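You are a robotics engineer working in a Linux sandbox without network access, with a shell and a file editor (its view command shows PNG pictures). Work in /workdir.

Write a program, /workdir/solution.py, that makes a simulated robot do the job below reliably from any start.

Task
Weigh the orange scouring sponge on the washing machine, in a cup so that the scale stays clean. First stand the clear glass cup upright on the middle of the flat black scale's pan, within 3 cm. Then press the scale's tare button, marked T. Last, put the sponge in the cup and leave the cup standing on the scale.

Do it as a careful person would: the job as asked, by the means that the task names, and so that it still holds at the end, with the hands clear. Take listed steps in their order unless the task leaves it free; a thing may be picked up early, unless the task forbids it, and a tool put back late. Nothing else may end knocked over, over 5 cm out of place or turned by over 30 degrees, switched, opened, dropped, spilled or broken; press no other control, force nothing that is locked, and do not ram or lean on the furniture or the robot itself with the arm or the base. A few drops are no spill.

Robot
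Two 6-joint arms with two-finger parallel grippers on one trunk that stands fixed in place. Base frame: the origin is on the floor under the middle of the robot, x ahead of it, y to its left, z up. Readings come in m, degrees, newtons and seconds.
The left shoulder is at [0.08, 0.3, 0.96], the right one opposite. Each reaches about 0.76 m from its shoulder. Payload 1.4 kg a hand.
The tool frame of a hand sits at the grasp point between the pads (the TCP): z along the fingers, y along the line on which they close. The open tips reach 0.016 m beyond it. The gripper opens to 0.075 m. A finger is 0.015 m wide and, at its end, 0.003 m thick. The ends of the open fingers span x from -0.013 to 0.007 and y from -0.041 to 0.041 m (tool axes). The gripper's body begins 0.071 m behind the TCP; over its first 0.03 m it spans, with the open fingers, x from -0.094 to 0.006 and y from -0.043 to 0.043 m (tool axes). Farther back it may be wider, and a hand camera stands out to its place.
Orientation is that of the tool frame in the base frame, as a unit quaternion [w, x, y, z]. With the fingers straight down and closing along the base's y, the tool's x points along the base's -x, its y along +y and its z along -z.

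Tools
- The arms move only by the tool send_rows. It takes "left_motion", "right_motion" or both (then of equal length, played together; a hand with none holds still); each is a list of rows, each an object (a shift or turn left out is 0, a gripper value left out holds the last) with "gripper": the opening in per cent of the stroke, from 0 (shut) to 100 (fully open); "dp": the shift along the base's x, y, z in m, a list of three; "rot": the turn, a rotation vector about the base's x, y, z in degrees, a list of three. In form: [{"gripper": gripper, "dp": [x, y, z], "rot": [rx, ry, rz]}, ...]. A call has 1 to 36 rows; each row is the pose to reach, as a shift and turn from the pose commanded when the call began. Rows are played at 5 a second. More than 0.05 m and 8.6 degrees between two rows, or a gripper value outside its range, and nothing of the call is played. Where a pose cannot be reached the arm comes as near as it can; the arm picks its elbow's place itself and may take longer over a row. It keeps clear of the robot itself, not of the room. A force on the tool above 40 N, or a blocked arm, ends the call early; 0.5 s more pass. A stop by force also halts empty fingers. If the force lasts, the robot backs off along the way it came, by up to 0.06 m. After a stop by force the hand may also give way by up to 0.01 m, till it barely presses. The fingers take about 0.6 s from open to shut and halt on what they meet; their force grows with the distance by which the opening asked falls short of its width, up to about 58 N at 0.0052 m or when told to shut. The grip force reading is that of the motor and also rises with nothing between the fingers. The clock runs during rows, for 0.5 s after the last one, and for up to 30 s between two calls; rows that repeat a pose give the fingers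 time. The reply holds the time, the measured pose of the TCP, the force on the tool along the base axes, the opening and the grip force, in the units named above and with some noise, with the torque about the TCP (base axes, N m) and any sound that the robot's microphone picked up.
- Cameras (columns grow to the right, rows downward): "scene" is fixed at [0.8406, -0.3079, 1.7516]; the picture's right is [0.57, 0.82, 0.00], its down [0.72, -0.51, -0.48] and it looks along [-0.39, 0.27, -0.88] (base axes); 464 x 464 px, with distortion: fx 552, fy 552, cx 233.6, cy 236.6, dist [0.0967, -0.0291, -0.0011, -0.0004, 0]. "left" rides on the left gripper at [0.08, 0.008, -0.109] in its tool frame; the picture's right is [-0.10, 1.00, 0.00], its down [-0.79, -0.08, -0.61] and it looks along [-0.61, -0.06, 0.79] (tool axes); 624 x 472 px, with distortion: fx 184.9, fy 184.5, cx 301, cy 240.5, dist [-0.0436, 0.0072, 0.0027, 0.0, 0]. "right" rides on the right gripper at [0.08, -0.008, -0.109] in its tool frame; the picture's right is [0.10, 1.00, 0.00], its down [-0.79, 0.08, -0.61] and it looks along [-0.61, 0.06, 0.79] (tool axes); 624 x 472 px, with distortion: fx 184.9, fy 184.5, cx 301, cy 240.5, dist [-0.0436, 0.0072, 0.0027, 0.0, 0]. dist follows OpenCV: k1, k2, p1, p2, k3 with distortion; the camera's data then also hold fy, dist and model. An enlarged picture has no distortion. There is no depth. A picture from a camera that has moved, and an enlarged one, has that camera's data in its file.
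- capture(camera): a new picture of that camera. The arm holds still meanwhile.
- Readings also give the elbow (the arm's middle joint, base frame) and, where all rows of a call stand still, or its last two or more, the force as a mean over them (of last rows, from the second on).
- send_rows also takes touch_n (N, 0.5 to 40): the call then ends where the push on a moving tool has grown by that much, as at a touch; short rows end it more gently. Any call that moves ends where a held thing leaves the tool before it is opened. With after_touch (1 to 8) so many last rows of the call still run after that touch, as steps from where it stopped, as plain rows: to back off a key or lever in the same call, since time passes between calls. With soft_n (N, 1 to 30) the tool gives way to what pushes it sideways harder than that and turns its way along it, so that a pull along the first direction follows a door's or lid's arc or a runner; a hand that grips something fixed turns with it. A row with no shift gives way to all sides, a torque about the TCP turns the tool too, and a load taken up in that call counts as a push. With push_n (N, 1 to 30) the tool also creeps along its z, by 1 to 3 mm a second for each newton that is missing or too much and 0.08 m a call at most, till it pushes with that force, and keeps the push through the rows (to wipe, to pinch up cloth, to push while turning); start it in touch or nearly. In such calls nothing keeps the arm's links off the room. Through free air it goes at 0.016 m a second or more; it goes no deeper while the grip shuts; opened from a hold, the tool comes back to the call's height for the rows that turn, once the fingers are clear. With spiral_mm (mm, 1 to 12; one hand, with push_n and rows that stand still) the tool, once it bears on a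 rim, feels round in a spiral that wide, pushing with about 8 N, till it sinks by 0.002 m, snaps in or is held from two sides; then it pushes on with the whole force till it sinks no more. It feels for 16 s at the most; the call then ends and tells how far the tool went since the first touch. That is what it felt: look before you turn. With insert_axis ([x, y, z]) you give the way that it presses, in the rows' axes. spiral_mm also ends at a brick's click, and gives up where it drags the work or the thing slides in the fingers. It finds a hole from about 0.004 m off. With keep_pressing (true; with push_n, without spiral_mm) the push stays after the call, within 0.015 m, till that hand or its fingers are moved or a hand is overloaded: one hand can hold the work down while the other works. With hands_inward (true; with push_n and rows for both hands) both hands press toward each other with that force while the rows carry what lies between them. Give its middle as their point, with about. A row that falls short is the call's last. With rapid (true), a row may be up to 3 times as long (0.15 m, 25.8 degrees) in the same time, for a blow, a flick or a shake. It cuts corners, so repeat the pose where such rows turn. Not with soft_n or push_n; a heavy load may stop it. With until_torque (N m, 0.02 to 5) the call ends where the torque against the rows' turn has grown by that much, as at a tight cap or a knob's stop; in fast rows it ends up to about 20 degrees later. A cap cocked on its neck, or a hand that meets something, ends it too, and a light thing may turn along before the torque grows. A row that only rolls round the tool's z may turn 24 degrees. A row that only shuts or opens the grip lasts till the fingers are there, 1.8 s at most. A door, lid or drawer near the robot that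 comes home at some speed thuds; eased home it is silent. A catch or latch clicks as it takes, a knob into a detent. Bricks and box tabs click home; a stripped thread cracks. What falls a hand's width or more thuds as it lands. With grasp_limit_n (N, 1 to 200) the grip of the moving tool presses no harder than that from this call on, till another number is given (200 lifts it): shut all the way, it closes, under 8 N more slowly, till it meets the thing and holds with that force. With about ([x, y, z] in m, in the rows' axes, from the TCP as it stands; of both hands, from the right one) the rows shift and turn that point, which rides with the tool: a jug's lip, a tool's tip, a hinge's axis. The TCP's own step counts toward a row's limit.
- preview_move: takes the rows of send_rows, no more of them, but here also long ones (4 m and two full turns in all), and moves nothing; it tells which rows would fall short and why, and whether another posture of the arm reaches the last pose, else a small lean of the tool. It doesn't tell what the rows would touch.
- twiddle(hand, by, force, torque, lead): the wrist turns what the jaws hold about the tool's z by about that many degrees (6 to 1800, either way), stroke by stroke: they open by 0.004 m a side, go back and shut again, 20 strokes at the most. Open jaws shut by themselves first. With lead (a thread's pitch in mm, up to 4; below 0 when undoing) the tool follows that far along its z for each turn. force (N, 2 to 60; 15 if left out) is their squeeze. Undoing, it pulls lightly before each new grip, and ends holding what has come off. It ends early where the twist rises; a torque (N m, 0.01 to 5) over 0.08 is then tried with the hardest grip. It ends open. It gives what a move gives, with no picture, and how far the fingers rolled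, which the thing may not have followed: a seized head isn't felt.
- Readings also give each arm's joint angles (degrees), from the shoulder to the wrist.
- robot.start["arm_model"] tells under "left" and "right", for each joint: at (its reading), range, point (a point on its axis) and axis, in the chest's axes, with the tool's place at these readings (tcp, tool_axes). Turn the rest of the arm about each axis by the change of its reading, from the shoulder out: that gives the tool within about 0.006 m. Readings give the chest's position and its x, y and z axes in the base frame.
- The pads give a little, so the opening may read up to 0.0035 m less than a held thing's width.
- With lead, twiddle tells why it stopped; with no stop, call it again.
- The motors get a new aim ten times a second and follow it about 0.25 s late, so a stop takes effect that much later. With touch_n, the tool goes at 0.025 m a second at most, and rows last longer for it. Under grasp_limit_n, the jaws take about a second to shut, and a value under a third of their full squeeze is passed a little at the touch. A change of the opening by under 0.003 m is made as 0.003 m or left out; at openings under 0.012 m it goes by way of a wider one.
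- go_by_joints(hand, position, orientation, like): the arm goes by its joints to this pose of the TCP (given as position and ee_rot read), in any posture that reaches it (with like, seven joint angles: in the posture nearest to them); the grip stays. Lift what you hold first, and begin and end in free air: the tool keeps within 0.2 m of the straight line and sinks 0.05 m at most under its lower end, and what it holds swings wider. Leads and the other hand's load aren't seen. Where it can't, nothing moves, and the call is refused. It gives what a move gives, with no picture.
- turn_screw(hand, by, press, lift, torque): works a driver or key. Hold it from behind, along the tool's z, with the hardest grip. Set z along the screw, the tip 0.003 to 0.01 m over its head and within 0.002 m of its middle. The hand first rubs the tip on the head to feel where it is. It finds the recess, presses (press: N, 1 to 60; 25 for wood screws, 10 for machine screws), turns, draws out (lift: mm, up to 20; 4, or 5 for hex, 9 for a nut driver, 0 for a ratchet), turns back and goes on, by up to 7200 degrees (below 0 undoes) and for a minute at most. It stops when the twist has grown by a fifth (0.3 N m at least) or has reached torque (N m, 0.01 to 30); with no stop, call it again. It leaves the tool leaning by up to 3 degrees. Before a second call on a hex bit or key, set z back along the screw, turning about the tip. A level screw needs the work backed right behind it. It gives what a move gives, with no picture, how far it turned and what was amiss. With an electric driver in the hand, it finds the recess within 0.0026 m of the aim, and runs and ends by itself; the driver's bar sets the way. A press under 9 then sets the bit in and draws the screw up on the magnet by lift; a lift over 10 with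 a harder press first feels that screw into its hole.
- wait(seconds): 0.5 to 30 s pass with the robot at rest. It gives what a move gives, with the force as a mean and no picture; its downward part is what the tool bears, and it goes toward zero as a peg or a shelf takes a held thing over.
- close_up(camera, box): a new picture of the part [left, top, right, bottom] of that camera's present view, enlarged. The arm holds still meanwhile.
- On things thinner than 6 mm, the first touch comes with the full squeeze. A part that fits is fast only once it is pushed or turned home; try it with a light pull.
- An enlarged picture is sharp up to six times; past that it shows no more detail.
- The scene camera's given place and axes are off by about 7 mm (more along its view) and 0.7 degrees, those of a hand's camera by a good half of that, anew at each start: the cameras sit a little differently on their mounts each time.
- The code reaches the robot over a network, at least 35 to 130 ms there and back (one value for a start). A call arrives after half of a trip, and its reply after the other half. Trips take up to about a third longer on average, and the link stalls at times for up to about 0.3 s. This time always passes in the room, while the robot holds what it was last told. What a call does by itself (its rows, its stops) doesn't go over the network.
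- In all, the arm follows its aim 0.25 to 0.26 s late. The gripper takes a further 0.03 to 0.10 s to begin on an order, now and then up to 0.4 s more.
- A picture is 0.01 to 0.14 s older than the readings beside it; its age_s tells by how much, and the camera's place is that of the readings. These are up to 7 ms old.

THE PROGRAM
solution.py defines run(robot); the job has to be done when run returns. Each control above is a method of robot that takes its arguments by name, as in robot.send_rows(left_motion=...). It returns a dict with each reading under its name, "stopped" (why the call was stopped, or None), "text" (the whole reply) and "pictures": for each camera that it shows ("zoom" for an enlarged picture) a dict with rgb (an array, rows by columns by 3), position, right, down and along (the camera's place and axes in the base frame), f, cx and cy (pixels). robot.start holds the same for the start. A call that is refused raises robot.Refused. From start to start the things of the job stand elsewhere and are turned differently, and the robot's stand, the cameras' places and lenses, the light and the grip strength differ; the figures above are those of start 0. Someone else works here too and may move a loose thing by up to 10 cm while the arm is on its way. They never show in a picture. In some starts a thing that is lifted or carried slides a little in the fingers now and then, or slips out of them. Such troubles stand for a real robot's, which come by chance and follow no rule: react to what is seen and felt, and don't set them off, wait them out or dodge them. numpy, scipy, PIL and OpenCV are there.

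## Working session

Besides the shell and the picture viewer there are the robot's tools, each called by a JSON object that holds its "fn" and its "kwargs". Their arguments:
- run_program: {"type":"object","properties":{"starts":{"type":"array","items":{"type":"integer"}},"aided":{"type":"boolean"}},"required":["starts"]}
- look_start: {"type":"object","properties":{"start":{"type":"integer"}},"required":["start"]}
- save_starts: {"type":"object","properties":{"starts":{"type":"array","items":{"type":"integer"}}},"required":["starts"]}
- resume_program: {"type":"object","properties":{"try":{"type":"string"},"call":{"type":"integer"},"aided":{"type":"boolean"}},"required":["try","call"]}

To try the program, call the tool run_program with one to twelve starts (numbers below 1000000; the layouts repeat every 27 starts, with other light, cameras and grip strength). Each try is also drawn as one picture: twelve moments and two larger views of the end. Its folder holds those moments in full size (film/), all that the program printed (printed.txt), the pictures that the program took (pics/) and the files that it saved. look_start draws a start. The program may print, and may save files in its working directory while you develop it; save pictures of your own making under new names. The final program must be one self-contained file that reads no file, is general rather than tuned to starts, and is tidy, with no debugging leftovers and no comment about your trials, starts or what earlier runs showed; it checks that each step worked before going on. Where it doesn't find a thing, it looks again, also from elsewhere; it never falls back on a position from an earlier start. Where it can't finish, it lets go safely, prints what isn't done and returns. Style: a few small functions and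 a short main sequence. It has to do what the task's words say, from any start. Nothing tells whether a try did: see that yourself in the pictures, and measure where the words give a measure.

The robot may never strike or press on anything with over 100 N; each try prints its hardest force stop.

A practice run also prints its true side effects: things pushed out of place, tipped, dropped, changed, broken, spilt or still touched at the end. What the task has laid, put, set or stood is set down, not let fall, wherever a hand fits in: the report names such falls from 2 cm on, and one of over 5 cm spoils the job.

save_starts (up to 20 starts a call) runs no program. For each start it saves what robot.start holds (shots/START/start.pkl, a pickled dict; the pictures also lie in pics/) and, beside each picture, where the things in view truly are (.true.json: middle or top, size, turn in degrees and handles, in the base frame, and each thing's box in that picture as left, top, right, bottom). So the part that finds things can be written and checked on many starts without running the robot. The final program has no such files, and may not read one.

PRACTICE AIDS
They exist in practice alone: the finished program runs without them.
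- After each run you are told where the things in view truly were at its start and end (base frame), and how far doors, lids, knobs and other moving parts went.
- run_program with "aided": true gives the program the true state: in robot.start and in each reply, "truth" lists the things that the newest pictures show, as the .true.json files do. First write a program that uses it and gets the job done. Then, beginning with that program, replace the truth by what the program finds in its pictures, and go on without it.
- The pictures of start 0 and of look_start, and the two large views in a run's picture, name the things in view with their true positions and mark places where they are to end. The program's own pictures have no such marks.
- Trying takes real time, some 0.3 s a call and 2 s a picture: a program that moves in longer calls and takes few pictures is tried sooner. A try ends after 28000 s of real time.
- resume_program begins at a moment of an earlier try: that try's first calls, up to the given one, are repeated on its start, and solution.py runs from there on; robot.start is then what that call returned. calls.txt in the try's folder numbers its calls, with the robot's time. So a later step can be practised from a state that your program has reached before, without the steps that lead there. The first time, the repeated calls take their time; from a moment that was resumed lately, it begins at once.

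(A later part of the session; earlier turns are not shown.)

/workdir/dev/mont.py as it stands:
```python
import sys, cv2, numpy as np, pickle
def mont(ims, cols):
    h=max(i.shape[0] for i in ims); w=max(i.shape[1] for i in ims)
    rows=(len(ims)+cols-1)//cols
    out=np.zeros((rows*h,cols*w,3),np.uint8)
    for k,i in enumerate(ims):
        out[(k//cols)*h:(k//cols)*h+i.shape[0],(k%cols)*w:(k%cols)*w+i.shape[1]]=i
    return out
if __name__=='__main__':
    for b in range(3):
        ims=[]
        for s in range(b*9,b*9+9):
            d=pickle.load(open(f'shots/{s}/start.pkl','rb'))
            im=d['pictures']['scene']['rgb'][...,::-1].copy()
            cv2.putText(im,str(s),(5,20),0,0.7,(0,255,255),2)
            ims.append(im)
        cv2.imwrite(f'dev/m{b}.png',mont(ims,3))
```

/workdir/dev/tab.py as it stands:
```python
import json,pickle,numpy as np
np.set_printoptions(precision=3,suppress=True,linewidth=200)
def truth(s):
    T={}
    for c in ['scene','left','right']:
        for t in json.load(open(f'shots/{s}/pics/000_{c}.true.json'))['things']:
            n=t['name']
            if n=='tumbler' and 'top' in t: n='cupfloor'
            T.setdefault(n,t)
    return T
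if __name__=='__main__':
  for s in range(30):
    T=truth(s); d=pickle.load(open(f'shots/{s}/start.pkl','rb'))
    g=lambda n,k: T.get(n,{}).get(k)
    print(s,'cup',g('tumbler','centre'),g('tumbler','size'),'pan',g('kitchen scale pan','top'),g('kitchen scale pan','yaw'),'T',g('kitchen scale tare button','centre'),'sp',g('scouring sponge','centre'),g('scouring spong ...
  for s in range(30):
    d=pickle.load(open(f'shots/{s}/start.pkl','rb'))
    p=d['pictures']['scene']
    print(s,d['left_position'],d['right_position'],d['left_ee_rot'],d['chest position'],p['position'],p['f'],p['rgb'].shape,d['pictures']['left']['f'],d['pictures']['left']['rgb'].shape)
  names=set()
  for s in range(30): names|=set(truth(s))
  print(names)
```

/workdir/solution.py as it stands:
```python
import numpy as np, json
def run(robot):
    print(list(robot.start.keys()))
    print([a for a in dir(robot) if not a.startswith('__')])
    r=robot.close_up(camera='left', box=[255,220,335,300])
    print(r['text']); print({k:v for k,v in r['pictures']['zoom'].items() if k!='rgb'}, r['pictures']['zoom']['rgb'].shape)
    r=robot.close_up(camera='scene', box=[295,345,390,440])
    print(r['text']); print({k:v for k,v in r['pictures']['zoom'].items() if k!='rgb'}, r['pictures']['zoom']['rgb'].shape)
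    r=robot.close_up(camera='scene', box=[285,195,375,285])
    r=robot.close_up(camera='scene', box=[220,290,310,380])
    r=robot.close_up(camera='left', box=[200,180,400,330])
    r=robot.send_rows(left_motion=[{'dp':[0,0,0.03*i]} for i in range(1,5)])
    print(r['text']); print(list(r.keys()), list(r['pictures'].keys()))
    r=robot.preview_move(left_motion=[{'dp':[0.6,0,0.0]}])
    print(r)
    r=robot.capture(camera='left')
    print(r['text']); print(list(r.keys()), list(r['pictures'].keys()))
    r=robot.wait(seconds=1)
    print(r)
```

{"fn": "run_program", "kwargs": {"starts": [10], "aided": true}}

```text
start 10: the program ran to its end; ended at 4 s after 9 calls; force stops 0; side effects: none; picture: runs/003_start10/film.png
truly, at the start (base frame, m): tumbler middle [0.584, 0.273, 0.896], turned 127.0 degrees; kitchen scale pan top [0.528, 0.12, 0.868], turned -90.0 degrees; kitchen scale tare button middle [0.424, 0.065, 0.869], slid to -0.0 (shut 0.0, open 0.002); scouring sponge middle [0.534, -0.027, 0.884]; tumbler top [0.584, 0.273, 0.862], turned 127.0 degrees; detergent drawer middle [0.407, 0.303, 0.767], slid to -0.0 (shut 0.0, open 0.13); washing machine start button middle [0.353, -0.145, 0.776], slid to -0.0 (shut 0.0, open 0.004); washing machine programme dial middle [0.349, 0.105, 0.768], turned to 0.0 degrees (shut 0.0, open 300.0); hand soap bottle middle [0.58, -0.128, 0.922], turned -90.0 degrees; kitchen scale middle [0.51, 0.12, 0.859], turned -90.0 degrees; hand soap pump middle [0.58, -0.146, 1.025], slid to -0.0 (shut 0.0, open 0.013); soap basket middle [0.535, -0.028, 0.88], turned -78.0 degrees; washing powder box middle [0.667, -0.122, 0.956], turned -90.0 degrees
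truly, at the end (base frame, m): tumbler middle [0.584, 0.273, 0.896], turned 127.0 degrees; kitchen scale pan top [0.528, 0.12, 0.868], turned -90.0 degrees; kitchen scale tare button middle [0.424, 0.065, 0.869], slid to -0.0 (shut 0.0, open 0.002); scouring sponge middle [0.534, -0.027, 0.884]; tumbler top [0.584, 0.273, 0.862], turned 127.0 degrees; washing machine start button middle [0.353, -0.145, 0.776], slid to -0.0 (shut 0.0, open 0.004); detergent drawer middle [0.407, 0.303, 0.767], slid to -0.0 (shut 0.0, open 0.13); hand soap bottle middle [0.58, -0.128, 0.922], turned -90.0 degrees; hand soap pump middle [0.58, -0.146, 1.025], slid to -0.0 (shut 0.0, open 0.013); washing machine programme dial middle [0.349, 0.105, 0.768], turned to 0.0 degrees (shut 0.0, open 300.0); kitchen scale middle [0.51, 0.12, 0.859], turned -90.0 degrees; soap basket middle [0.535, -0.028, 0.88], turned -78.0 degrees; washing powder box middle [0.667, -0.122, 0.956], turned -90.0 degrees
truly, parts that move: kitchen scale tare button slides from 0 (shut) to 2 (open) mm: -0 at the start, -0 to -0 on the way, -0 at the end; detergent drawer slides from 0 (shut) to 130 (open) mm: -0 at the start, -0 to -0 on the way, -0 at the end; washing machine start button slides from 0 (shut) to 4 (open) mm: -0 at the start, -0 to -0 on the way, -0 at the end; washing machine programme dial turns from 0 (shut) to 300 (open) degrees: 0 at the start, 0 to 0 on the way, 0 at the end; hand soap pump slides from 0 (shut) to 13 (open) mm: -0 at the start, -0 to -0 on the way, -0 at the end
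003], 'right_wrist_force': [0.3, -0.1, -0.4], 'right_mean force': [-0.07, 0.02, 0.04], 'right_wrist_torque': [0.02, -0.03, 0.03], 'right_gripper_width': 0.0749, 'right_grasp_force': 0.1, 'right_joint angles': [-0.3, 26.8, 0.0, 93.4, 60.6, 89.7, -0.2], 'right_elbow': [0.1989, -0.3008, 1.196], 'chest position': [0.0001, -0.0001, 0.96], 'chest axes': [[1.0, 0.0, 0.0], [0.0, 1.0, 0.0], [0.0, 0.0, 1.0]], 'truth': [{'name': 'tumbler', 'centre': [0.584, 0.273, 0.896], 'size': [0.08, 0.078, 0.092], 'yaw': 127.0, 'tilt': 0, 'foot_top_z': [0.85, 0.942]}, {'name': 'kitchen scale pan', 'top': [0.528, 0.12, 0.868], 'size': [0.146, 0.14], 'yaw': -90.0}, {'name': 'kitchen scale tare button', 'centre': [0.424, 0.065, 0.869], 'handles': [[0.424, 0.065, 0.871]], 'moves': 'slides', 'axis': [0.0, 0.0, -1.0], 'now': -0.0, 'shut_open': [0.0, 0.002]}, {'name': 'scouring sponge', 'centre': [0.534, -0.027, 0.884], 'corners': [[0.558, -0.057, 0.902], [0.544, 0.01, 0.902], [0.511, 0.002, 0.865], [0.525, -0.063, 0.867]], 'top_z': 0.914}, {'name': 'tumbler', 'top': [0.584, 0.273, 0.862], 'size': [0.049, 0.049], 'yaw': 127.0}, {'name': 'washing machine start button', 'centre': [0.353, -0.145, 0.776], 'handles': [[0.349, -0.145, 0.776]], 'moves': 'slides', 'axis': [1.0, 0.0, 0.0], 'now': -0.0, 'shut_open': [0.0, 0.004]}, {'name': 'detergent drawer', 'centre': [0.407, 0.303, 0.767], 'handles': [[0.337, 0.305, 0.765]], 'moves': 'slides', 'axis': [-1.0, 0.0, 0.0], 'now': -0.0, 'shut_open': [0.0, 0.13]}, {'name': 'hand soap bottle', 'centre': [0.58, -0.128, 0.922], 'size': [0.072, 0.05, 0.145], 'yaw': -90.0, 'tilt': 0, 'foot_top_z': [0.85, 0.995]}, {'name': 'hand soap pump', 'centre': [0.58, -0.146, 1.025], 'handles': [[0.58, -0.128, 1.03]], 'moves': 'slides', 'axis': [0.0, 0.0, -1.0], 'now': -0.0, 'shut_open':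 [0.0, 0.013]}, {'name': 'washing machine programme dial', 'centre': [0.349, 0.105, 0.768], 'handles': [[0.341, 0.105, 0.768]], 'moves': 'turns', 'axis': [1.0, 0.0, 0.0], 'pivot': [0.358, 0.105, 0.768], 'now': 0.0, 'shut_open': [0.0, 300.0]}, {'name': 'kitchen scale', 'centre': [0.51, 0.12, 0.859], 'size': [0.17, 0.22, 0.018], 'yaw': -90.0, 'tilt': 0, 'foot_top_z': [0.85, 0.868]}, {'name': 'soap basket', 'centre': [0.535, -0.028, 0.88], 'size': [0.095, 0.085, 0.06], 'yaw': -78.0, 'tilt': 0, 'foot_top_z': [0.85, 0.91]}, {'name': 'washing powder box', 'centre': [0.667, -0.122, 0.956], 'size': [0.135, 0.055, 0.213], 'yaw': -90.0, 'tilt': 0, 'foot_top_z': [0.85, 1.063]}], 'pictures': {}}
```

```bash
cd /workdir; ls -R runs/003_start10; cut -c1-700 runs/003_start10/printed.txt | grep -v "^right_\|^chest\|^left_elbow" | cut -c1-600 | head -70; cat runs/003_start10/calls.txt | cut -c1-200
```

```text
runs/003_start10:
calls.txt
film
film.png
pics
printed.txt
solution.py

runs/003_start10/film:
00_0s.png
01_0s.png
02_0s.png
03_0s.png
04_0s.png
05_0s.png
06_4s.png
07_4s.png
08_4s.png
09_4s.png
10_4s.png
11_4s.png

runs/003_start10/pics:
000_left.json
000_left.png
000_right.json
000_right.png
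000_scene.json
000_scene.png
001_zoom.json
001_zoom.png
002_zoom.json
002_zoom.png
003_zoom.json
003_zoom.png
004_zoom.json
004_zoom.png
005_zoom.json
005_zoom.png
008_left.json
008_left.png
['stopped', 'text', 'clock', 'left_position', 'left_ee_rot', 'left_wrist_force', 'left_wrist_torque', 'left_gripper_width', 'left_grasp_force', 'left_joint angles', 'left_elbow', 'right_position', 'right_ee_rot', 'right_wrist_force', 'right_wrist_torque', 'right_gripper_width', 'right_grasp_force', 'right_joint angles', 'right_elbow', 'chest position', 'chest axes', 'truth', 'pictures', 'arm_model']
['Refused', '_answer', '_n', 'start']
5.85 times; it has an f, cx and cy of its own
{'position': array([0.1751, 0.3072, 0.8782]), 'right': array([0.059 , 0.9948, 0.0831]), 'down': array([-0.0993, -0.077 ,  0.9921]), 'along': array([ 0.9933, -0.0669,  0.0943]), 'f': 1082.5, 'cx': 347.3, 'cy': 120.7, 'age_s': 0.013} (471, 624, 3)
4.92 times; it has an f, cx and cy of its own
{'position': array([ 0.3078, -0.4761,  1.7259]), 'right': array([ 0.9926, -0.1217,  0.    ]), 'down': array([-0.0874, -0.7127, -0.696 ]), 'along': array([ 0.0847,  0.6908, -0.7181]), 'f': 3048.6, 'cx': -299.0, 'cy': -527.8, 'age_s': 0.019} (464, 464, 3)
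clock: 1.9
left_position: [0.3102, 0.2988, 1.0042]
left_ee_rot: [0.481, 0.005, 0.877, -0.002]
left_wrist_force: [-0.1, 1.4, -2.6]
left_wrist_torque: [0.0, -0.12, -0.03]
left_gripper_width: 0.0749
left_grasp_force: 0.1
left_joint angles: [0.1, -48.7, 0.0, 144.2, 27.0, 89.7, -0.4]
left joints allow a turn about the tool's z of: [120.0, -120.0]
['stopped', 'text', 'clock', 'left_position', 'left_ee_rot', 'left_wrist_force', 'left_wrist_torque', 'left_gripper_width', 'left_grasp_force', 'left_joint angles', 'left_elbow', 'right_position', 'right_ee_rot', 'right_wrist_force', 'right_wrist_torque', 'right_gripper_width', 'right_grasp_force', 'right_joint angles', 'right_elbow', "left joints allow a turn about the tool's z of", 'chest position', 'chest axes', 'truth', 'pictures'] []
{'stopped': None, 'text': 'left hand would fall short: row 1 (row 1: the arm is stretched; short by 0.18 m and 0.0 degrees; no clear posture reaches the last pose from here)', 'left hand would fall short': 'row 1 (row 1: the arm is stretched; short by 0.18 m and 0.0 degrees; no clear posture reaches the last pose from here)', 'truth': [{'name': 'tumbler', 'centre': [0.584, 0.273, 0.896], 'size': [0.08, 0.078, 0.092], 'yaw': 127.0, 'tilt': 0, 'foot_top_z': [0.85, 0.942]}, {'name': 'kitchen scale pan', 'top': [0.528, 0.12, 0.868], 'size': [0.146, 0.14], 'yaw': -90.0}, {'name': 'kitchen scale tar
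taken
['stopped', 'text', 'taken', 'truth', 'pictures'] ['left']
{'stopped': None, 'text': 'clock: 3.7\nleft_position: [0.3104, 0.2987, 1.0043]\nleft_ee_rot: [0.482, 0.005, 0.876, -0.001]\nleft_wrist_force: [0.3, 0.6, -2.4]\nleft_mean force: [0.21, 0.99, -2.61]\nleft_wrist_torque: [-0.03, -0.05, -0.06]\nleft_gripper_width: 0.0749\nleft_grasp_force: 0.1\nleft_joint angles: [0.2, -48.7, 0.0, 144.2, 26.9, 89.7, -0.3]\nleft_elbow: [-0.118, 0.301, 1.1339]\nright_position: [0.3938, -0.301, 0.8847]\nright_ee_rot: [-0.007, 0.001, 1.0, 0.003]\nright_wrist_force: [0.3, -0.1, -0.4]\nright_mean force: [-0.07, 0.02, 0.04]\nright_wrist_torque: [0.02, -0.03, 0.03]\nright_
1 0.1 s close_up
2 0.2 s close_up
3 0.3 s close_up
4 0.4 s close_up
5 0.5 s close_up
6 1.9 s send_rows
7 2.0 s preview_move
8 2.1 s capture
9 3.7 s wait
```

```bash
cd /workdir; python3 - <<'E'
import sys; sys.path.insert(0,'dev')
from mont import *
ims=[cv2.imread(f'runs/003_start10/pics/00{i}_zoom.png') for i in [1,2,3,4,5]]+[cv2.imread('runs/003_start10/pics/008_left.png')]
cv2.imwrite('dev/m.png',mont(ims,3))
E
```

```text
(no output)
```

View /workdir/dev/m.png

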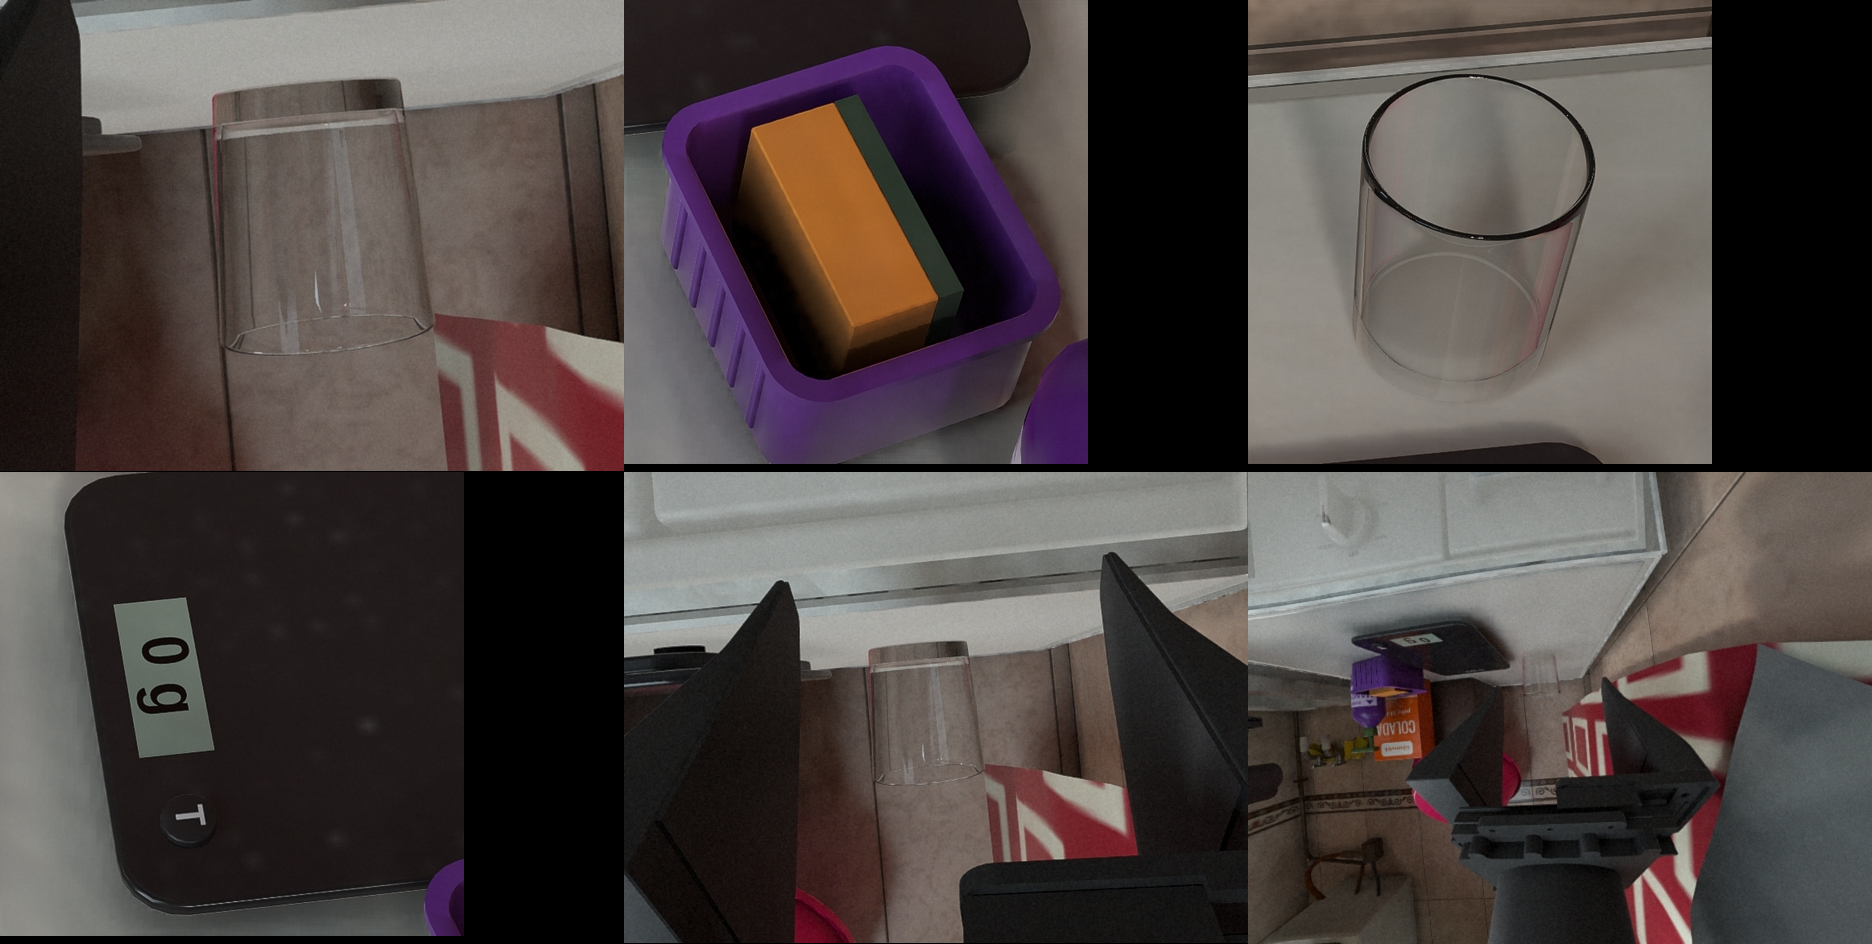

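```bash
cd /workdir
cat > dev/kin.py <<'E'
import numpy as np
from scipy.spatial.transform import Rotation

UP = np.array([0.0, 0.0, 1.0])


def unit(v):
    v = np.asarray(v, float)
    return v / np.linalg.norm(v, axis=-1, keepdims=True)


def turn(axis, degrees):
    return Rotation.from_rotvec(np.radians(degrees) * unit(axis)).as_matrix()


def turn_between(a, b):
    """Rotation vector in degrees that takes the axes a to the axes b."""
    return Rotation.from_matrix(b @ a.T).as_rotvec(degrees=True)


def tool_axes(heading, pitch=0.0, roll=0.0):
    """Fingers down, tipped up toward `heading` by `pitch`, then rolled about themselves."""
    return turn(UP, heading) @ turn([0, -1, 0], pitch) @ np.diag([-1.0, 1.0, -1.0]) @ turn(UP, roll)


class Chain:
    """Closed-form joint solution of one arm, built from its arm model."""

    def __init__(self, model, chest):
        point, axis = np.array(model["point"]) + chest, np.array(model["axis"])
        tcp, axes = np.array(model["tcp"]) + chest, np.array(model["tool_axes"]).T
        a, b = np.linalg.lstsq(np.c_[axis[5], -axis[6]], point[6] - point[5], rcond=None)[0]
        wrist = point[5] + a * axis[5]
        self.base = np.r_[point[0][:2], point[1][2]]
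        self.ahead = np.linalg.norm(point[1] - self.base)
        self.upper = np.linalg.norm(point[3] - point[1])
        self.fore = np.linalg.norm(point[4] - point[3])
        self.link = np.linalg.norm(wrist - point[4])
        self.wrist = axes.T @ (wrist - tcp)

    def solve(self, p, R):
        """p (...,3), R (...,3,3) -> dict of margins and link points."""
        w = p + R @ self.wrist
        out = unit((w - self.base) * [1, 1, 0])
        side = np.cross(UP, out)
        z = R[..., 2]
        swing = np.sum(z * side, -1)
        link = unit(z - swing[..., None] * side)
        knuckle = w - self.link * link
        shoulder = self.base + self.ahead * out
        span = knuckle - shoulder
        d = np.linalg.norm(span, axis=-1)
        r, h = np.sum(span * out, -1), span[..., 2]
        bend = np.arccos(np.clip((self.upper ** 2 + d ** 2 - self.fore ** 2) / (2 * self.upper * d), -1, 1))
        rise = np.arctan2(h, r) + bend
        elbow = shoulder + self.upper * (np.cos(rise)[..., None] * out + np.sin(rise)[..., None] * UP)
        fore = unit(knuckle - elbow)
        flex = np.degrees(np.arctan2(np.sum(np.cross(fore, link) * side, -1), np.sum(fore * link, -1)))
        pin = np.cross(link, side)
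        roll = np.degrees(np.arctan2(-np.sum(pin * R[..., 1], -1), -np.sum(pin * R[..., 0], -1)))
        return dict(slack=self.upper + self.fore - d, d=d, flex=flex, swing=np.degrees(np.arcsin(swing)), roll=roll,
                    lift=90 - np.degrees(rise), elbow=elbow, knuckle=knuckle, wrist=w, shoulder=shoulder)
E
python3 - <<'E'
import sys; sys.path.insert(0,'dev')
from kin import *
import pickle
np.set_printoptions(precision=4,suppress=True,linewidth=200)
for s in [0,10,1]:
  d=pickle.load(open(f'shots/{s}/start.pkl','rb'))
  for h in ['left','right']:
    c=Chain(d['arm_model'][h],np.array(d['chest position']))
    q=d[h+'_ee_rot']; R=Rotation.from_quat(q,scalar_first=True).as_matrix()
    print(vars(c)); o=c.solve(np.array(d[h+'_position']),R); print({k:np.round(v,3) for k,v in o.items()}, d[h+'_joint angles'], d[h+'_elbow'])
print(np.array(d['arm_model']['left']['tool_axes']), R)
E
```

```text
{'base': array([0.0601, 0.3001, 0.96  ]), 'ahead': np.float64(0.020000000000000004), 'upper': np.float64(0.2639937309861733), 'fore': np.float64(0.25222499876102683), 'link': np.float64(0.07399067173506826), 'wrist': array([-0.0439, -0.    , -0.1663])}
{'slack': np.float64(0.2), 'd': np.float64(0.316), 'flex': np.float64(67.262), 'swing': np.float64(-0.459), 'roll': np.float64(-0.291), 'lift': np.float64(7.79), 'elbow': array([0.116, 0.3  , 1.222]), 'knuckle': array([0.349, 0.3  , 1.125]), 'wrist': array([0.35 , 0.3  , 1.051]), 'shoulder': array([0.08, 0.3 , 0.96])} [0.0, 7.9, 0.0, 118.3, 53.6, 89.5, -0.3] [0.1161, 0.3, 1.2221]
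{'base': array([ 0.0601, -0.2999,  0.96  ]), 'ahead': np.float64(0.020000249998437525), 'upper': np.float64(0.2640212491448369), 'fore': np.float64(0.2522562784154242), 'link': np.float64(0.07398324354830066), 'wrist': array([-0.0441, -0.    , -0.1663])}
{'slack': np.float64(0.201), 'd': np.float64(0.316), 'flex': np.float64(67.298), 'swing': np.float64(0.459), 'roll': np.float64(0.406), 'lift': np.float64(7.924), 'elbow': array([ 0.116, -0.3  ,  1.222]), 'knuckle': array([ 0.349, -0.301,  1.125]), 'wrist': array([ 0.35 , -0.301,  1.051]), 'shoulder': array([ 0.08, -0.3 ,  0.96])} [-0.3, 7.9, 0.0, 118.4, 53.5, 89.6, -0.3] [0.116, -0.3, 1.221]
{'base': array([0.0601, 0.2999, 0.96  ]), 'ahead': np.float64(0.020000249998437525), 'upper': np.float64(0.26395141598407845), 'fore': np.float64(0.25218756908301415), 'link': np.float64(0.07405205343976273), 'wrist': array([-0.044 , -0.    , -0.1663])}
{'slack': np.float64(0.41), 'd': np.float64(0.106), 'flex': np.float64(9.699), 'swing': np.float64(-0.067), 'roll': np.float64(-0.12), 'lift': np.float64(-43.918), 'elbow': array([-0.103,  0.301,  1.15 ]), 'knuckle': array([0.13 , 0.3  , 1.054]), 'wrist': array([0.193, 0.299, 1.014]), 'shoulder': array([0.08, 0.3 , 0.96])} [0.3, -43.8, 0.0, 170.2, -4.3, 90.0, 0.0] [-0.1031, 0.3011, 1.151]
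{'base': array([ 0.0601, -0.3001,  0.96  ]), 'ahead': np.float64(0.020000249998437525), 'upper': np.float64(0.264037383716776), 'fore': np.float64(0.2522197058122145), 'link': np.float64(0.07397346224224065), 'wrist': array([-0.0439,  0.0001, -0.1663])}
{'slack': np.float64(0.12), 'd': np.float64(0.397), 'flex': np.float64(74.385), 'swing': np.float64(0.34), 'roll': np.float64(0.263), 'lift': np.float64(26.804), 'elbow': array([ 0.199, -0.301,  1.196]), 'knuckle': array([ 0.441, -0.302,  1.124]), 'wrist': array([ 0.44 , -0.302,  1.05 ]), 'shoulder': array([ 0.08, -0.3 ,  0.96])} [-0.3, 26.8, 0.0, 93.4, 60.6, 89.7, -0.2] [0.1989, -0.3008, 1.196]
{'base': array([0.0601, 0.3001, 0.96  ]), 'ahead': np.float64(0.020000249998437525), 'upper': np.float64(0.2639914013751205), 'fore': np.float64(0.25219795796159805), 'link': np.float64(0.07391912190525733), 'wrist': array([-0.044 ,  0.    , -0.1664])}
{'slack': np.float64(0.111), 'd': np.float64(0.405), 'flex': np.float64(76.922), 'swing': np.float64(0.229), 'roll': np.float64(-0.206), 'lift': np.float64(26.369), 'elbow': array([0.197, 0.299, 1.197]), 'knuckle': array([0.443, 0.298, 1.14 ]), 'wrist': array([0.444, 0.298, 1.067]), 'shoulder': array([0.08, 0.3 , 0.96])} [0.2, 26.4, 0.0, 90.2, 63.2, 90.2, -0.2] [0.1971, 0.299, 1.196]
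{'base': array([ 0.0601, -0.2999,  0.96  ]), 'ahead': np.float64(0.020000249998437525), 'upper': np.float64(0.2640375920205303), 'fore': np.float64(0.25220420297845947), 'link': np.float64(0.07397089581749974), 'wrist': array([-0.0439,  0.0001, -0.1664])}
{'slack': np.float64(0.119), 'd': np.float64(0.397), 'flex': np.float64(73.457), 'swing': np.float64(-0.343), 'roll': np.float64(0.236), 'lift': np.float64(26.774), 'elbow': array([ 0.199, -0.301,  1.196]), 'knuckle': array([ 0.441, -0.302,  1.125]), 'wrist': array([ 0.441, -0.302,  1.051]), 'shoulder': array([ 0.08, -0.3 ,  0.96])} [-0.3, 26.8, 0.0, 93.3, 59.7, 90.4, -0.2] [0.199, -0.3009, 1.196]
[[-1.      0.0081 -0.003 ]
 [ 0.0081  1.      0.0037]
 [ 0.0031  0.0037 -1.    ]] [[-1.     0.002  0.004]
 [ 0.002  1.    -0.006]
 [-0.004 -0.006 -1.   ]]
```

```bash
cd /workdir; cat > dev/armlib.py <<'E'
import pickle
np.set_printoptions(precision=4, suppress=True, linewidth=200)
LOG = []

class Arm:
    def __init__(self, robot, side):
        self.robot, self.side = robot, side
        self.chain = Chain(robot.start["arm_model"][side], np.array(robot.start["chest position"])) if "arm_model" in robot.start else None
        self.read(robot.start)

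    def read(self, r):
        s = self.side + "_"
        self.p = np.array(r[s + "position"])
        self.R = Rotation.from_quat(np.roll(r[s + "ee_rot"], -1)).as_matrix()
        self.width, self.force = r[s + "gripper_width"], np.array(r[s + "wrist_force"])
        self.grip = r[s + "grasp_force"]
        self.q = r[s + "joint angles"]
        self.last = r
        return r

    def send(self, rows, **kw):
        r = self.read(self.robot.send_rows(**{self.side + "_motion": rows}, **kw))
        if r["stopped"]: print("  stopped:", r["stopped"])
        return r

    def move(self, p, R=None, gripper=None, step=0.035, astep=7.0, hold=1, **kw):
        R = self.R if R is None else R
        dp, rot = np.asarray(p) - self.p, turn_between(self.R, R)
        n = int(min(35, max(1, np.ceil(np.linalg.norm(dp) / step), np.ceil(np.linalg.norm(rot) / astep))))
        rows = [dict(dp=(dp * i / n).tolist(), rot=(rot * i / n).tolist()) for i in range(1, n + 1)]
        if gripper is not None:
            for r in rows: r["gripper"] = gripper
        return self.send(rows + rows[-1:] * hold, **kw)

    def settle(self, p, R=None, n=2, **kw):
        R = self.R if R is None else R
        for i in range(n):
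            r = self.move(p, R, **kw)
            if r["stopped"]: break
        return r

    def jaws(self, g, n=4, **kw):
        return self.send([dict(gripper=g)] * n, **kw)

    def say(self, tag):
        print(tag, "p", self.p, "w", self.width, "g", self.grip, "F", self.force, "q", self.q)

    def snap(self, tag, camera=None, box=None):
        camera = camera or self.side
        r = self.robot.capture(camera=camera) if box is None else self.robot.close_up(camera=camera, box=[int(b) for b in box])
        pic = r["pictures"][camera if box is None else "zoom"]
        LOG.append(dict(tag=tag, camera=camera, pic=pic, p=self.p, R=self.R, q=self.q, width=self.width, truth=r.get("truth")))
        return pic

def project(pic, P):
    d = np.atleast_2d(P) - pic["position"]
    x, y, z = d @ pic["right"], d @ pic["down"], d @ pic["along"]
    x, y = x / z, y / z
    k1, k2, p1, p2, k3 = pic.get("dist", np.zeros(5))
    r2 = x * x + y * y
    g = 1 + r2 * (k1 + r2 * (k2 + r2 * k3))
    u = x * g + 2 * p1 * x * y + p2 * (r2 + 2 * x * x)
    v = y * g + p1 * (r2 + 2 * y * y) + 2 * p2 * x * y
    return np.c_[pic["cx"] + pic["f"] * u, pic["cy"] + pic.get("fy", pic["f"]) * v]

def zoom(arm, tag, P, half, camera=None, full=None):
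    u = project(full, P)[0]
    h, w = full["rgb"].shape[:2]
    a = half * full["f"] / np.linalg.norm(P - full["position"])
    b = a * w / h
    return arm.snap(tag, camera, [max(0, u[0] - b), max(0, u[1] - a), min(w, u[0] + b), min(h, u[1] + a)])

def things(truth):
    T = {}
    for t in truth:
        n = t["name"]
        if n == "tumbler" and "top" in t: continue
        T[n] = t
    return T

def dump():
    pickle.dump(LOG, open("log.pkl", "wb"))
E
cat > dev/e1.py <<'E'
def run(robot):
    T = things(robot.start["truth"])
    pan = np.array(T["kitchen scale pan"]["top"]); cup = np.array(T["tumbler"]["centre"])
    side = "left" if pan[1] > 0 else "right"
    a = Arm(robot, side)
    sc = robot.start["pictures"]["scene"]
    b = a.chain.base
    hd = np.degrees(np.arctan2(pan[1]-b[1], pan[0]-b[0])); out = turn(UP, hd)[:, 0]; lat = turn(UP, hd)[:, 1]
    a.move(a.p + [0, 0, 0.15]); a.say("up")
    for k, (back, dl, z, dh, pitch) in enumerate([(0.12, 0, 1.05, 0, 10), (0.06, 0, 1.0, 0, 15), (0.02, 0, 0.98, 0, 30), (0.0, 0, 1.0, 0, 45), (0.06, 0.03, 1.0, 40, 20), (0.06, 0.0, 1.0, -40, 20), (0.06, 0.0, 1.0, -80, 20),(0.06, 0.0, 1.0, 0, 15), (0.08, 0.0, 1.0, 80, 10), (0.06, 0.0, 1.0, 0, 15)]):
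        p = pan - back * out + dl * lat; p[2] = z
        R = tool_axes(hd + dh, pitch)
        a.move(p, R); print(k, "err1", (a.p - p) * 1000, turn_between(R, a.R))
        a.move(p, R); print(k, "err2", (a.p - p) * 1000, turn_between(R, a.R)); a.say("")
        full = a.snap(f"v{k}")
        zoom(a, f"z{k}", pan - 0.03 * out, 0.13, full=full)
    dump()
E
cat > dev/mk.sh <<'E'
#!/bin/bash
cat dev/kin.py dev/armlib.py "$@" > solution.py
E
chmod +x dev/mk.sh; dev/mk.sh dev/e1.py
```

```text
(no output)
```

{"fn": "run_program", "kwargs": {"starts": [2,18], "aided": true}}

```text
start 2: the program ran to its end; ended at 35 s after 41 calls; force stops 0; side effects: none; picture: runs/004_start2/film.png
truly, at the start (base frame, m): tumbler middle [0.533, 0.514, 0.896], turned -44.0 degrees; kitchen scale pan top [0.528, 0.32, 0.868], turned -90.0 degrees; kitchen scale tare button middle [0.424, 0.265, 0.869], slid to -0.0 (shut 0.0, open 0.002); scouring sponge middle [0.534, 0.173, 0.884]; tumbler top [0.533, 0.514, 0.862], turned -44.0 degrees; washing machine programme dial middle [0.349, 0.305, 0.768], turned to 0.0 degrees (shut 0.0, open 300.0); kitchen scale middle [0.51, 0.32, 0.859], turned -90.0 degrees; detergent drawer middle [0.407, 0.503, 0.767], slid to -0.0 (shut 0.0, open 0.13); soap basket middle [0.535, 0.172, 0.88], turned -78.0 degrees; washing machine start button middle [0.353, 0.055, 0.776], slid to -0.0 (shut 0.0, open 0.004); hand soap bottle middle [0.58, 0.072, 0.922], turned -90.0 degrees; hand soap pump middle [0.58, 0.054, 1.025], slid to -0.0 (shut 0.0, open 0.013); washing powder box middle [0.667, 0.078, 0.956], turned -90.0 degrees; washing machine door middle [0.346, 0.304, 0.455], turned to -0.0 degrees (shut 0.0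, open 92.0)
truly, at the end (base frame, m): tumbler middle [0.533, 0.514, 0.896], turned -44.0 degrees; kitchen scale pan top [0.528, 0.32, 0.868], turned -90.0 degrees; kitchen scale tare button middle [0.424, 0.265, 0.869], slid to -0.0 (shut 0.0, open 0.002); scouring sponge middle [0.534, 0.173, 0.884]; tumbler top [0.533, 0.514, 0.862], turned -44.0 degrees; kitchen scale middle [0.51, 0.32, 0.859], turned -90.0 degrees; soap basket middle [0.535, 0.172, 0.88], turned -78.0 degrees; washing machine programme dial middle [0.349, 0.305, 0.768], turned to 0.0 degrees (shut 0.0, open 300.0); hand soap bottle middle [0.58, 0.072, 0.922], turned -90.0 degrees; hand soap pump middle [0.58, 0.054, 1.025], slid to -0.0 (shut 0.0, open 0.013); detergent drawer middle [0.407, 0.503, 0.767], slid to -0.0 (shut 0.0, open 0.13); washing powder box middle [0.667, 0.078, 0.956], turned -90.0 degrees; washing machine start button middle [0.353, 0.055, 0.776], slid to -0.0 (shut 0.0, open 0.004); rag box middle [0.815, 0.165, 0.951], turned -90.0 degrees; large basin middle [0.801, 0.164, 1.213], turned -90.0 degrees
truly, parts that move: kitchen scale tare button slides from 0 (shut) to 2 (open) mm: -0 at the start, -0 to -0 on the way, -0 at the end; washing machine programme dial turns from 0 (shut) to 300 (open) degrees: 0 at the start, 0 to 0 on the way, 0 at the end; detergent drawer slides from 0 (shut) to 130 (open) mm: -0 at the start, -0 to -0 on the way, -0 at the end; washing machine start button slides from 0 (shut) to 4 (open) mm: -0 at the start, -0 to -0 on the way, -0 at the end; hand soap pump slides from 0 (shut) to 13 (open) mm: -0 at the start, -0 to -0 on the way, -0 at the end; washing machine door turns from 0 (shut) to 92 (open) degrees: -0 at the start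, -0 to -0 on the way, -0 at the end
up p [0.3055 0.2993 1.0334] w 0.0749 g 0.1 F [-4.3  0.7 -4.5] q [0.4, 4.5, 0.0, 87.6, 87.5, 90.3, -0.2]
0 err1 [ 0.1895 -0.1509  1.4   ] [ 0.0333  0.245  -0.2698]
0 err2 [ 1.8895 -0.1509 -1.8   ] [ 0.1275  0.247  -0.0315]
 p [0.41   0.3147 1.0482] w 0.0749 g 0.0 F [-2.4  0.5 -2.1] q [-2.4, 21.2, 0.0, 62.5, 86.5, 90.1, 0.0]
1 err1 [-2.5553  0.2745  6.2   ] [ 0.0228 -0.5144  0.0843]
1 err2 [-0.1553 -0.4255 -2.    ] [-0.3302  0.0461  0.0411]
 p [0.4679 0.317  0.998 ] w 0.0749 g 0.1 F [-1.8 -0.9  1. ] q [-2.5, 27.4, 0.0, 65.6, 72.1, 89.7, 0.1]
2 err1 [ 0.9816  0.0582 -5.4   ] [-0.1213  1.0353  0.1244]
2 err2 [ 0.8816  0.0582 -2.1   ] [ 0.012  -0.0176  0.153 ]
 p [0.5089 0.3192 0.9779] w 0.0749 g 0.1 F [4.6 0.5 1.7] q [-2.5, 21.1, 0.0, 82.3, 46.6, 90.0, 0.1]
3 err1 [-2.2  0.5  1.4] [ 0.0335 -0.0714  0.16  ]
3 err2 [-1.7 -0.2  1.5] [ 0.0592 -0.0709 -0.2015]
 p [0.5263 0.3198 1.0015] w 0.0749 g 0.0 F [-2.8 -0.4 -1.7] q [-2.4, 12.2, 0.0, 95.1, 27.6, 90.0, -0.1]
4 err1 [ 1.232  -1.5978  3.9   ] [ 0.3302 -0.6143 -0.4224]
4 err2 [ 1.132  -0.0978  3.7   ] [ 0.1878 -0.6691 -0.2303]
 p [0.4679 0.3473 1.0037] w 0.0749 g 0.0 F [-1.2 -0.4  0.9] q [-5.2, 23.8, 0.0, 69.9, 69.4, 102.0, 35.2]
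5 err1 [-0.4553  4.3745 -3.6   ] [ 0.9961 -0.3335  1.2878]
5 err2 [ 0.4447 -0.5255 -1.1   ] [ 0.242   0.3363 -0.1035]
 p [0.4685 0.3169 0.9989] w 0.0749 g 0.0 F [-4.1 -1.2 -2.7] q [-3.7, 24.6, 0.0, 69.6, 70.8, 77.2, -39.7]
6 err1 [ 0.1447 -1.9255  0.7   ] [-0.1553  0.1089 -0.5304]
6 err2 [ 1.0447 -1.3255 -0.1   ] [-0.0531 -0.0925 -0.3283]
 p [0.4691 0.3161 0.9999] w 0.0749 g 0.0 F [1.3 0.  1.9] q [-4.4, 31.6, 0.0, 58.3, 87.2, 70.1, -81.8]
7 err1 [-2.1553  1.7745 -4.8   ] [-0.3451  0.7426  0.0405]
7 err2 [0.9447 0.3745 1.5   ] [-0.0807 -0.2895 -0.0436]
 p [0.469  0.3178 1.0015] w 0.0749 g 0.1 F [-2.4  0.8 -1.1] q [-2.5, 27.3, 0.0, 64.9, 72.5, 89.8, -0.1]
8 err1 [ 0.4263 -3.7673  2.7   ] [ 0.401  -0.1489 -0.3662]
8 err2 [0.1263 2.7327 2.7   ] [-0.0161 -0.1254  0.6153]
 p [0.4482 0.3193 1.0027] w 0.0749 g 0.0 F [-1.5 -0.6 -0.1] q [-4.9, 27.5, 0.0, 64.0, 86.4, 99.8, 78.0]
9 err1 [ 0.0447  2.4745 -3.2   ] [0.4178 0.1758 0.4869]
9 err2 [ 0.1447  0.2745 -2.9   ] [0.0082 0.167  0.0863]
 p [0.4682 0.3177 0.9971] w 0.0749 g 0.1 F [ 1.8 -0.1  0.8] q [-2.5, 27.5, 0.0, 65.7, 72.0, 89.9, 0.0]

start 18: the program ran to its end; ended at 26 s after 41 calls; force stops 0; side effects: none; picture: runs/004_start18/film.png
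truly, at the start (base frame, m): tumbler middle [0.793, -0.047, 0.896], turned -177.0 degrees; kitchen scale pan top [0.6, -0.147, 0.868], turned -135.0 degrees; kitchen scale tare button middle [0.487, -0.112, 0.869], slid to -0.0 (shut 0.0, open 0.002); scouring sponge middle [0.5, -0.255, 0.884]; tumbler top [0.793, -0.047, 0.862], turned -177.0 degrees; washing machine start button middle [0.288, -0.211, 0.776], slid to -0.0 (shut 0.0, open 0.004); hand soap bottle middle [0.461, -0.359, 0.922], turned -135.0 degrees; soap basket middle [0.5, -0.257, 0.88], turned -123.0 degrees; hand soap pump middle [0.448, -0.372, 1.025], slid to -0.0 (shut 0.0, open 0.013); washing powder box middle [0.527, -0.416, 0.956], turned -135.0 degrees; kitchen scale middle [0.587, -0.134, 0.859], turned -135.0 degrees; washing machine programme dial middle [0.463, -0.031, 0.768], turned to 0.0 degrees (shut 0.0, open 300.0); rag box middle [0.693, -0.46, 0.951], turned -135.0 degrees; detergent drawer middle [0.644, 0.068, 0.767], slid to -0.0 (shut 0.0, open 0.13)
truly, at the end (base frame, m): tumbler middle [0.793, -0.047, 0.896], turned -177.0 degrees; kitchen scale pan top [0.6, -0.147, 0.868], turned -135.0 degrees; kitchen scale tare button middle [0.487, -0.112, 0.869], slid to -0.0 (shut 0.0, open 0.002); scouring sponge middle [0.5, -0.255, 0.884]; tumbler top [0.793, -0.047, 0.862], turned -177.0 degrees; kitchen scale middle [0.587, -0.134, 0.859], turned -135.0 degrees; soap basket middle [0.5, -0.257, 0.88], turned -123.0 degrees; hand soap bottle middle [0.461, -0.359, 0.922], turned -135.0 degrees; hand soap pump middle [0.448, -0.372, 1.025], slid to -0.0 (shut 0.0, open 0.013); washing powder box middle [0.527, -0.416, 0.956], turned -135.0 degrees; washing machine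 programme dial middle [0.463, -0.031, 0.768], turned to 0.0 degrees (shut 0.0, open 300.0); washing machine start button middle [0.288, -0.211, 0.776], slid to -0.0 (shut 0.0, open 0.004); detergent drawer middle [0.644, 0.068, 0.767], slid to -0.0 (shut 0.0, open 0.13); rag box middle [0.693, -0.46, 0.951], turned -135.0 degrees; large basin middle [0.682, -0.451, 1.213], turned -135.0 degrees
truly, parts that move: kitchen scale tare button slides from 0 (shut) to 2 (open) mm: -0 at the start, -0 to -0 on the way, -0 at the end; washing machine start button slides from 0 (shut) to 4 (open) mm: -0 at the start, -0 to -0 on the way, -0 at the end; hand soap pump slides from 0 (shut) to 13 (open) mm: -0 at the start, -0 to -0 on the way, -0 at the end; washing machine programme dial turns from 0 (shut) to 300 (open) degrees: 0 at the start, 0 to 0 on the way, 0 at the end; detergent drawer slides from 0 (shut) to 130 (open) mm: -0 at the start, -0 to -0 on the way, -0 at the end
up p [ 0.3009 -0.2999  1.0312] w 0.075 g 0.1 F [-0.8  0.4 -1.4] q [-0.3, 4.3, 0.0, 88.6, 87.7, 89.5, -0.2]
0 err1 [-140.3536  -93.2567  -13.1   ] [ -0.7415   7.9189 -11.9773]
0 err2 [-114.0536  -75.6567  -12.    ] [-0.4115  5.7503 -9.6863]
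 p [ 0.3705 -0.2554  1.038 ] w 0.075 g 0.1 F [-3.6 -0.9 -2.4] q [7.6, 17.0, 0.0, 71.0, 87.7, 89.4, 1.5]
1 err1 [-67.2768 -35.2283  18.8   ] [-0.2158  3.5643 -3.8691]
1 err2 [-59.9768 -31.8283  11.3   ] [-0.0692  3.2271 -3.7343]
 p [ 0.4823 -0.1952  1.0113] w 0.075 g 0.0 F [-4.3 -2.  -1.2] q [13.6, 42.1, 0.0, 38.4, 87.7, 89.6, 1.6]
2 err1 [ 0.8411  1.4572 -1.6   ] [-0.1311 -0.0004  0.2072]
2 err2 [ 0.7411  0.7572 -2.8   ] [-0.1504  0.1386  0.1959]
 p [ 0.5815 -0.1517  0.9772] w 0.075 g 0.1 F [5.1 2.2 0.9] q [15.9, 49.2, 0.0, 37.2, 63.8, 89.9, -0.2]
3 err1 [ 0.3  0.2 -4.2] [-0.0807  0.2473  0.1938]
3 err2 [-0.7 -0.3 -5.1] [-0.2535  0.5885 -0.0992]
 p [ 0.5993 -0.1473  0.9949] w 0.075 g 0.0 F [ 0.8  0.7 -1.8] q [15.8, 35.4, 0.0, 63.3, 36.9, 90.1, 0.0]
4 err1 [13.109  -5.2899 12.1   ] [ 3.8314 -5.8404 -9.3443]
4 err2 [10.709  -5.2899  6.6   ] [ 3.3616 -4.8543 -8.2098]
 p [ 0.5448 -0.1398  1.0066] w 0.075 g 0.0 F [-4.  -1.2 -1.3] q [16.9, 54.8, 0.0, 17.5, 84.5, 78.6, -28.7]
5 err1 [-2.1768  9.3717  3.2   ] [ 0.034  -2.6821 23.4509]
5 err2 [-3.0768  6.7717  3.1   ] [ 0.1983 -2.6347 17.3061]
 p [ 0.5392 -0.1566  1.0031] w 0.075 g 0.0 F [ 0.  -1.5  0.6] q [17.5, 55.0, 0.0, 17.3, 86.7, 98.4, 23.0]
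6 err1 [-4.7768  3.8717 -1.2   ] [-0.5192 -2.0258 50.7383]
6 err2 [-5.7768  3.4717 -1.    ] [-0.4334 -2.3909 44.552 ]
 p [ 0.5365 -0.1599  0.999 ] w 0.075 g 0.1 F [-2.2 -0.6 -1.1] q [17.5, 55.1, 0.0, 18.0, 88.3, 102.2, 35.4]
7 err1 [-6.5768  2.8717 -3.4   ] [  0.5317  -6.3861 -29.8955]
7 err2 [-7.8768  2.6717  0.9   ] [  0.9562  -5.9747 -23.7876]
 p [ 0.5344 -0.1607  1.0009] w 0.075 g 0.1 F [-1.9  0.8  0.7] q [17.1, 55.4, 0.0, 16.9, 88.3, 98.2, 23.8]
8 err1 [ 6.9643  4.5289 -3.4   ] [  6.385   -6.8922 -76.1488]
8 err2 [ 4.6643  3.3289 -2.7   ] [  6.0424  -6.2146 -65.542 ]
 p [ 0.5277 -0.1655  0.9973] w 0.075 g 0.1 F [-5.  -0.3 -2.3] q [16.7, 54.5, 0.0, 19.2, 88.4, 88.5, -13.5]
9 err1 [-14.8768  -1.9283 -11.8   ] [-1.4257 -2.514  13.6203]
9 err2 [-14.6768  -1.6283  -2.8   ] [-1.0679 -3.4997 12.8292]
 p [ 0.5276 -0.165   0.9972] w 0.075 g 0.1 F [-4.5 -0.4 -0.2] q [16.7, 54.7, 0.0, 18.9, 88.5, 88.5, -12.0]
```

```bash
cd /workdir; ls runs/004_start2; python3 - <<'E'
import sys,pickle; sys.path.insert(0,'dev')
from mont import *
L=pickle.load(open('runs/004_start2/log.pkl','rb'))
ims=[l['pic']['rgb'][...,::-1] for l in L]
cv2.imwrite('dev/m.png',mont([ims[i] for i in [0,1,4,5,8,12]],3))
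E
```

```text
calls.txt
film
film.png
log.pkl
pics
printed.txt
solution.py
```

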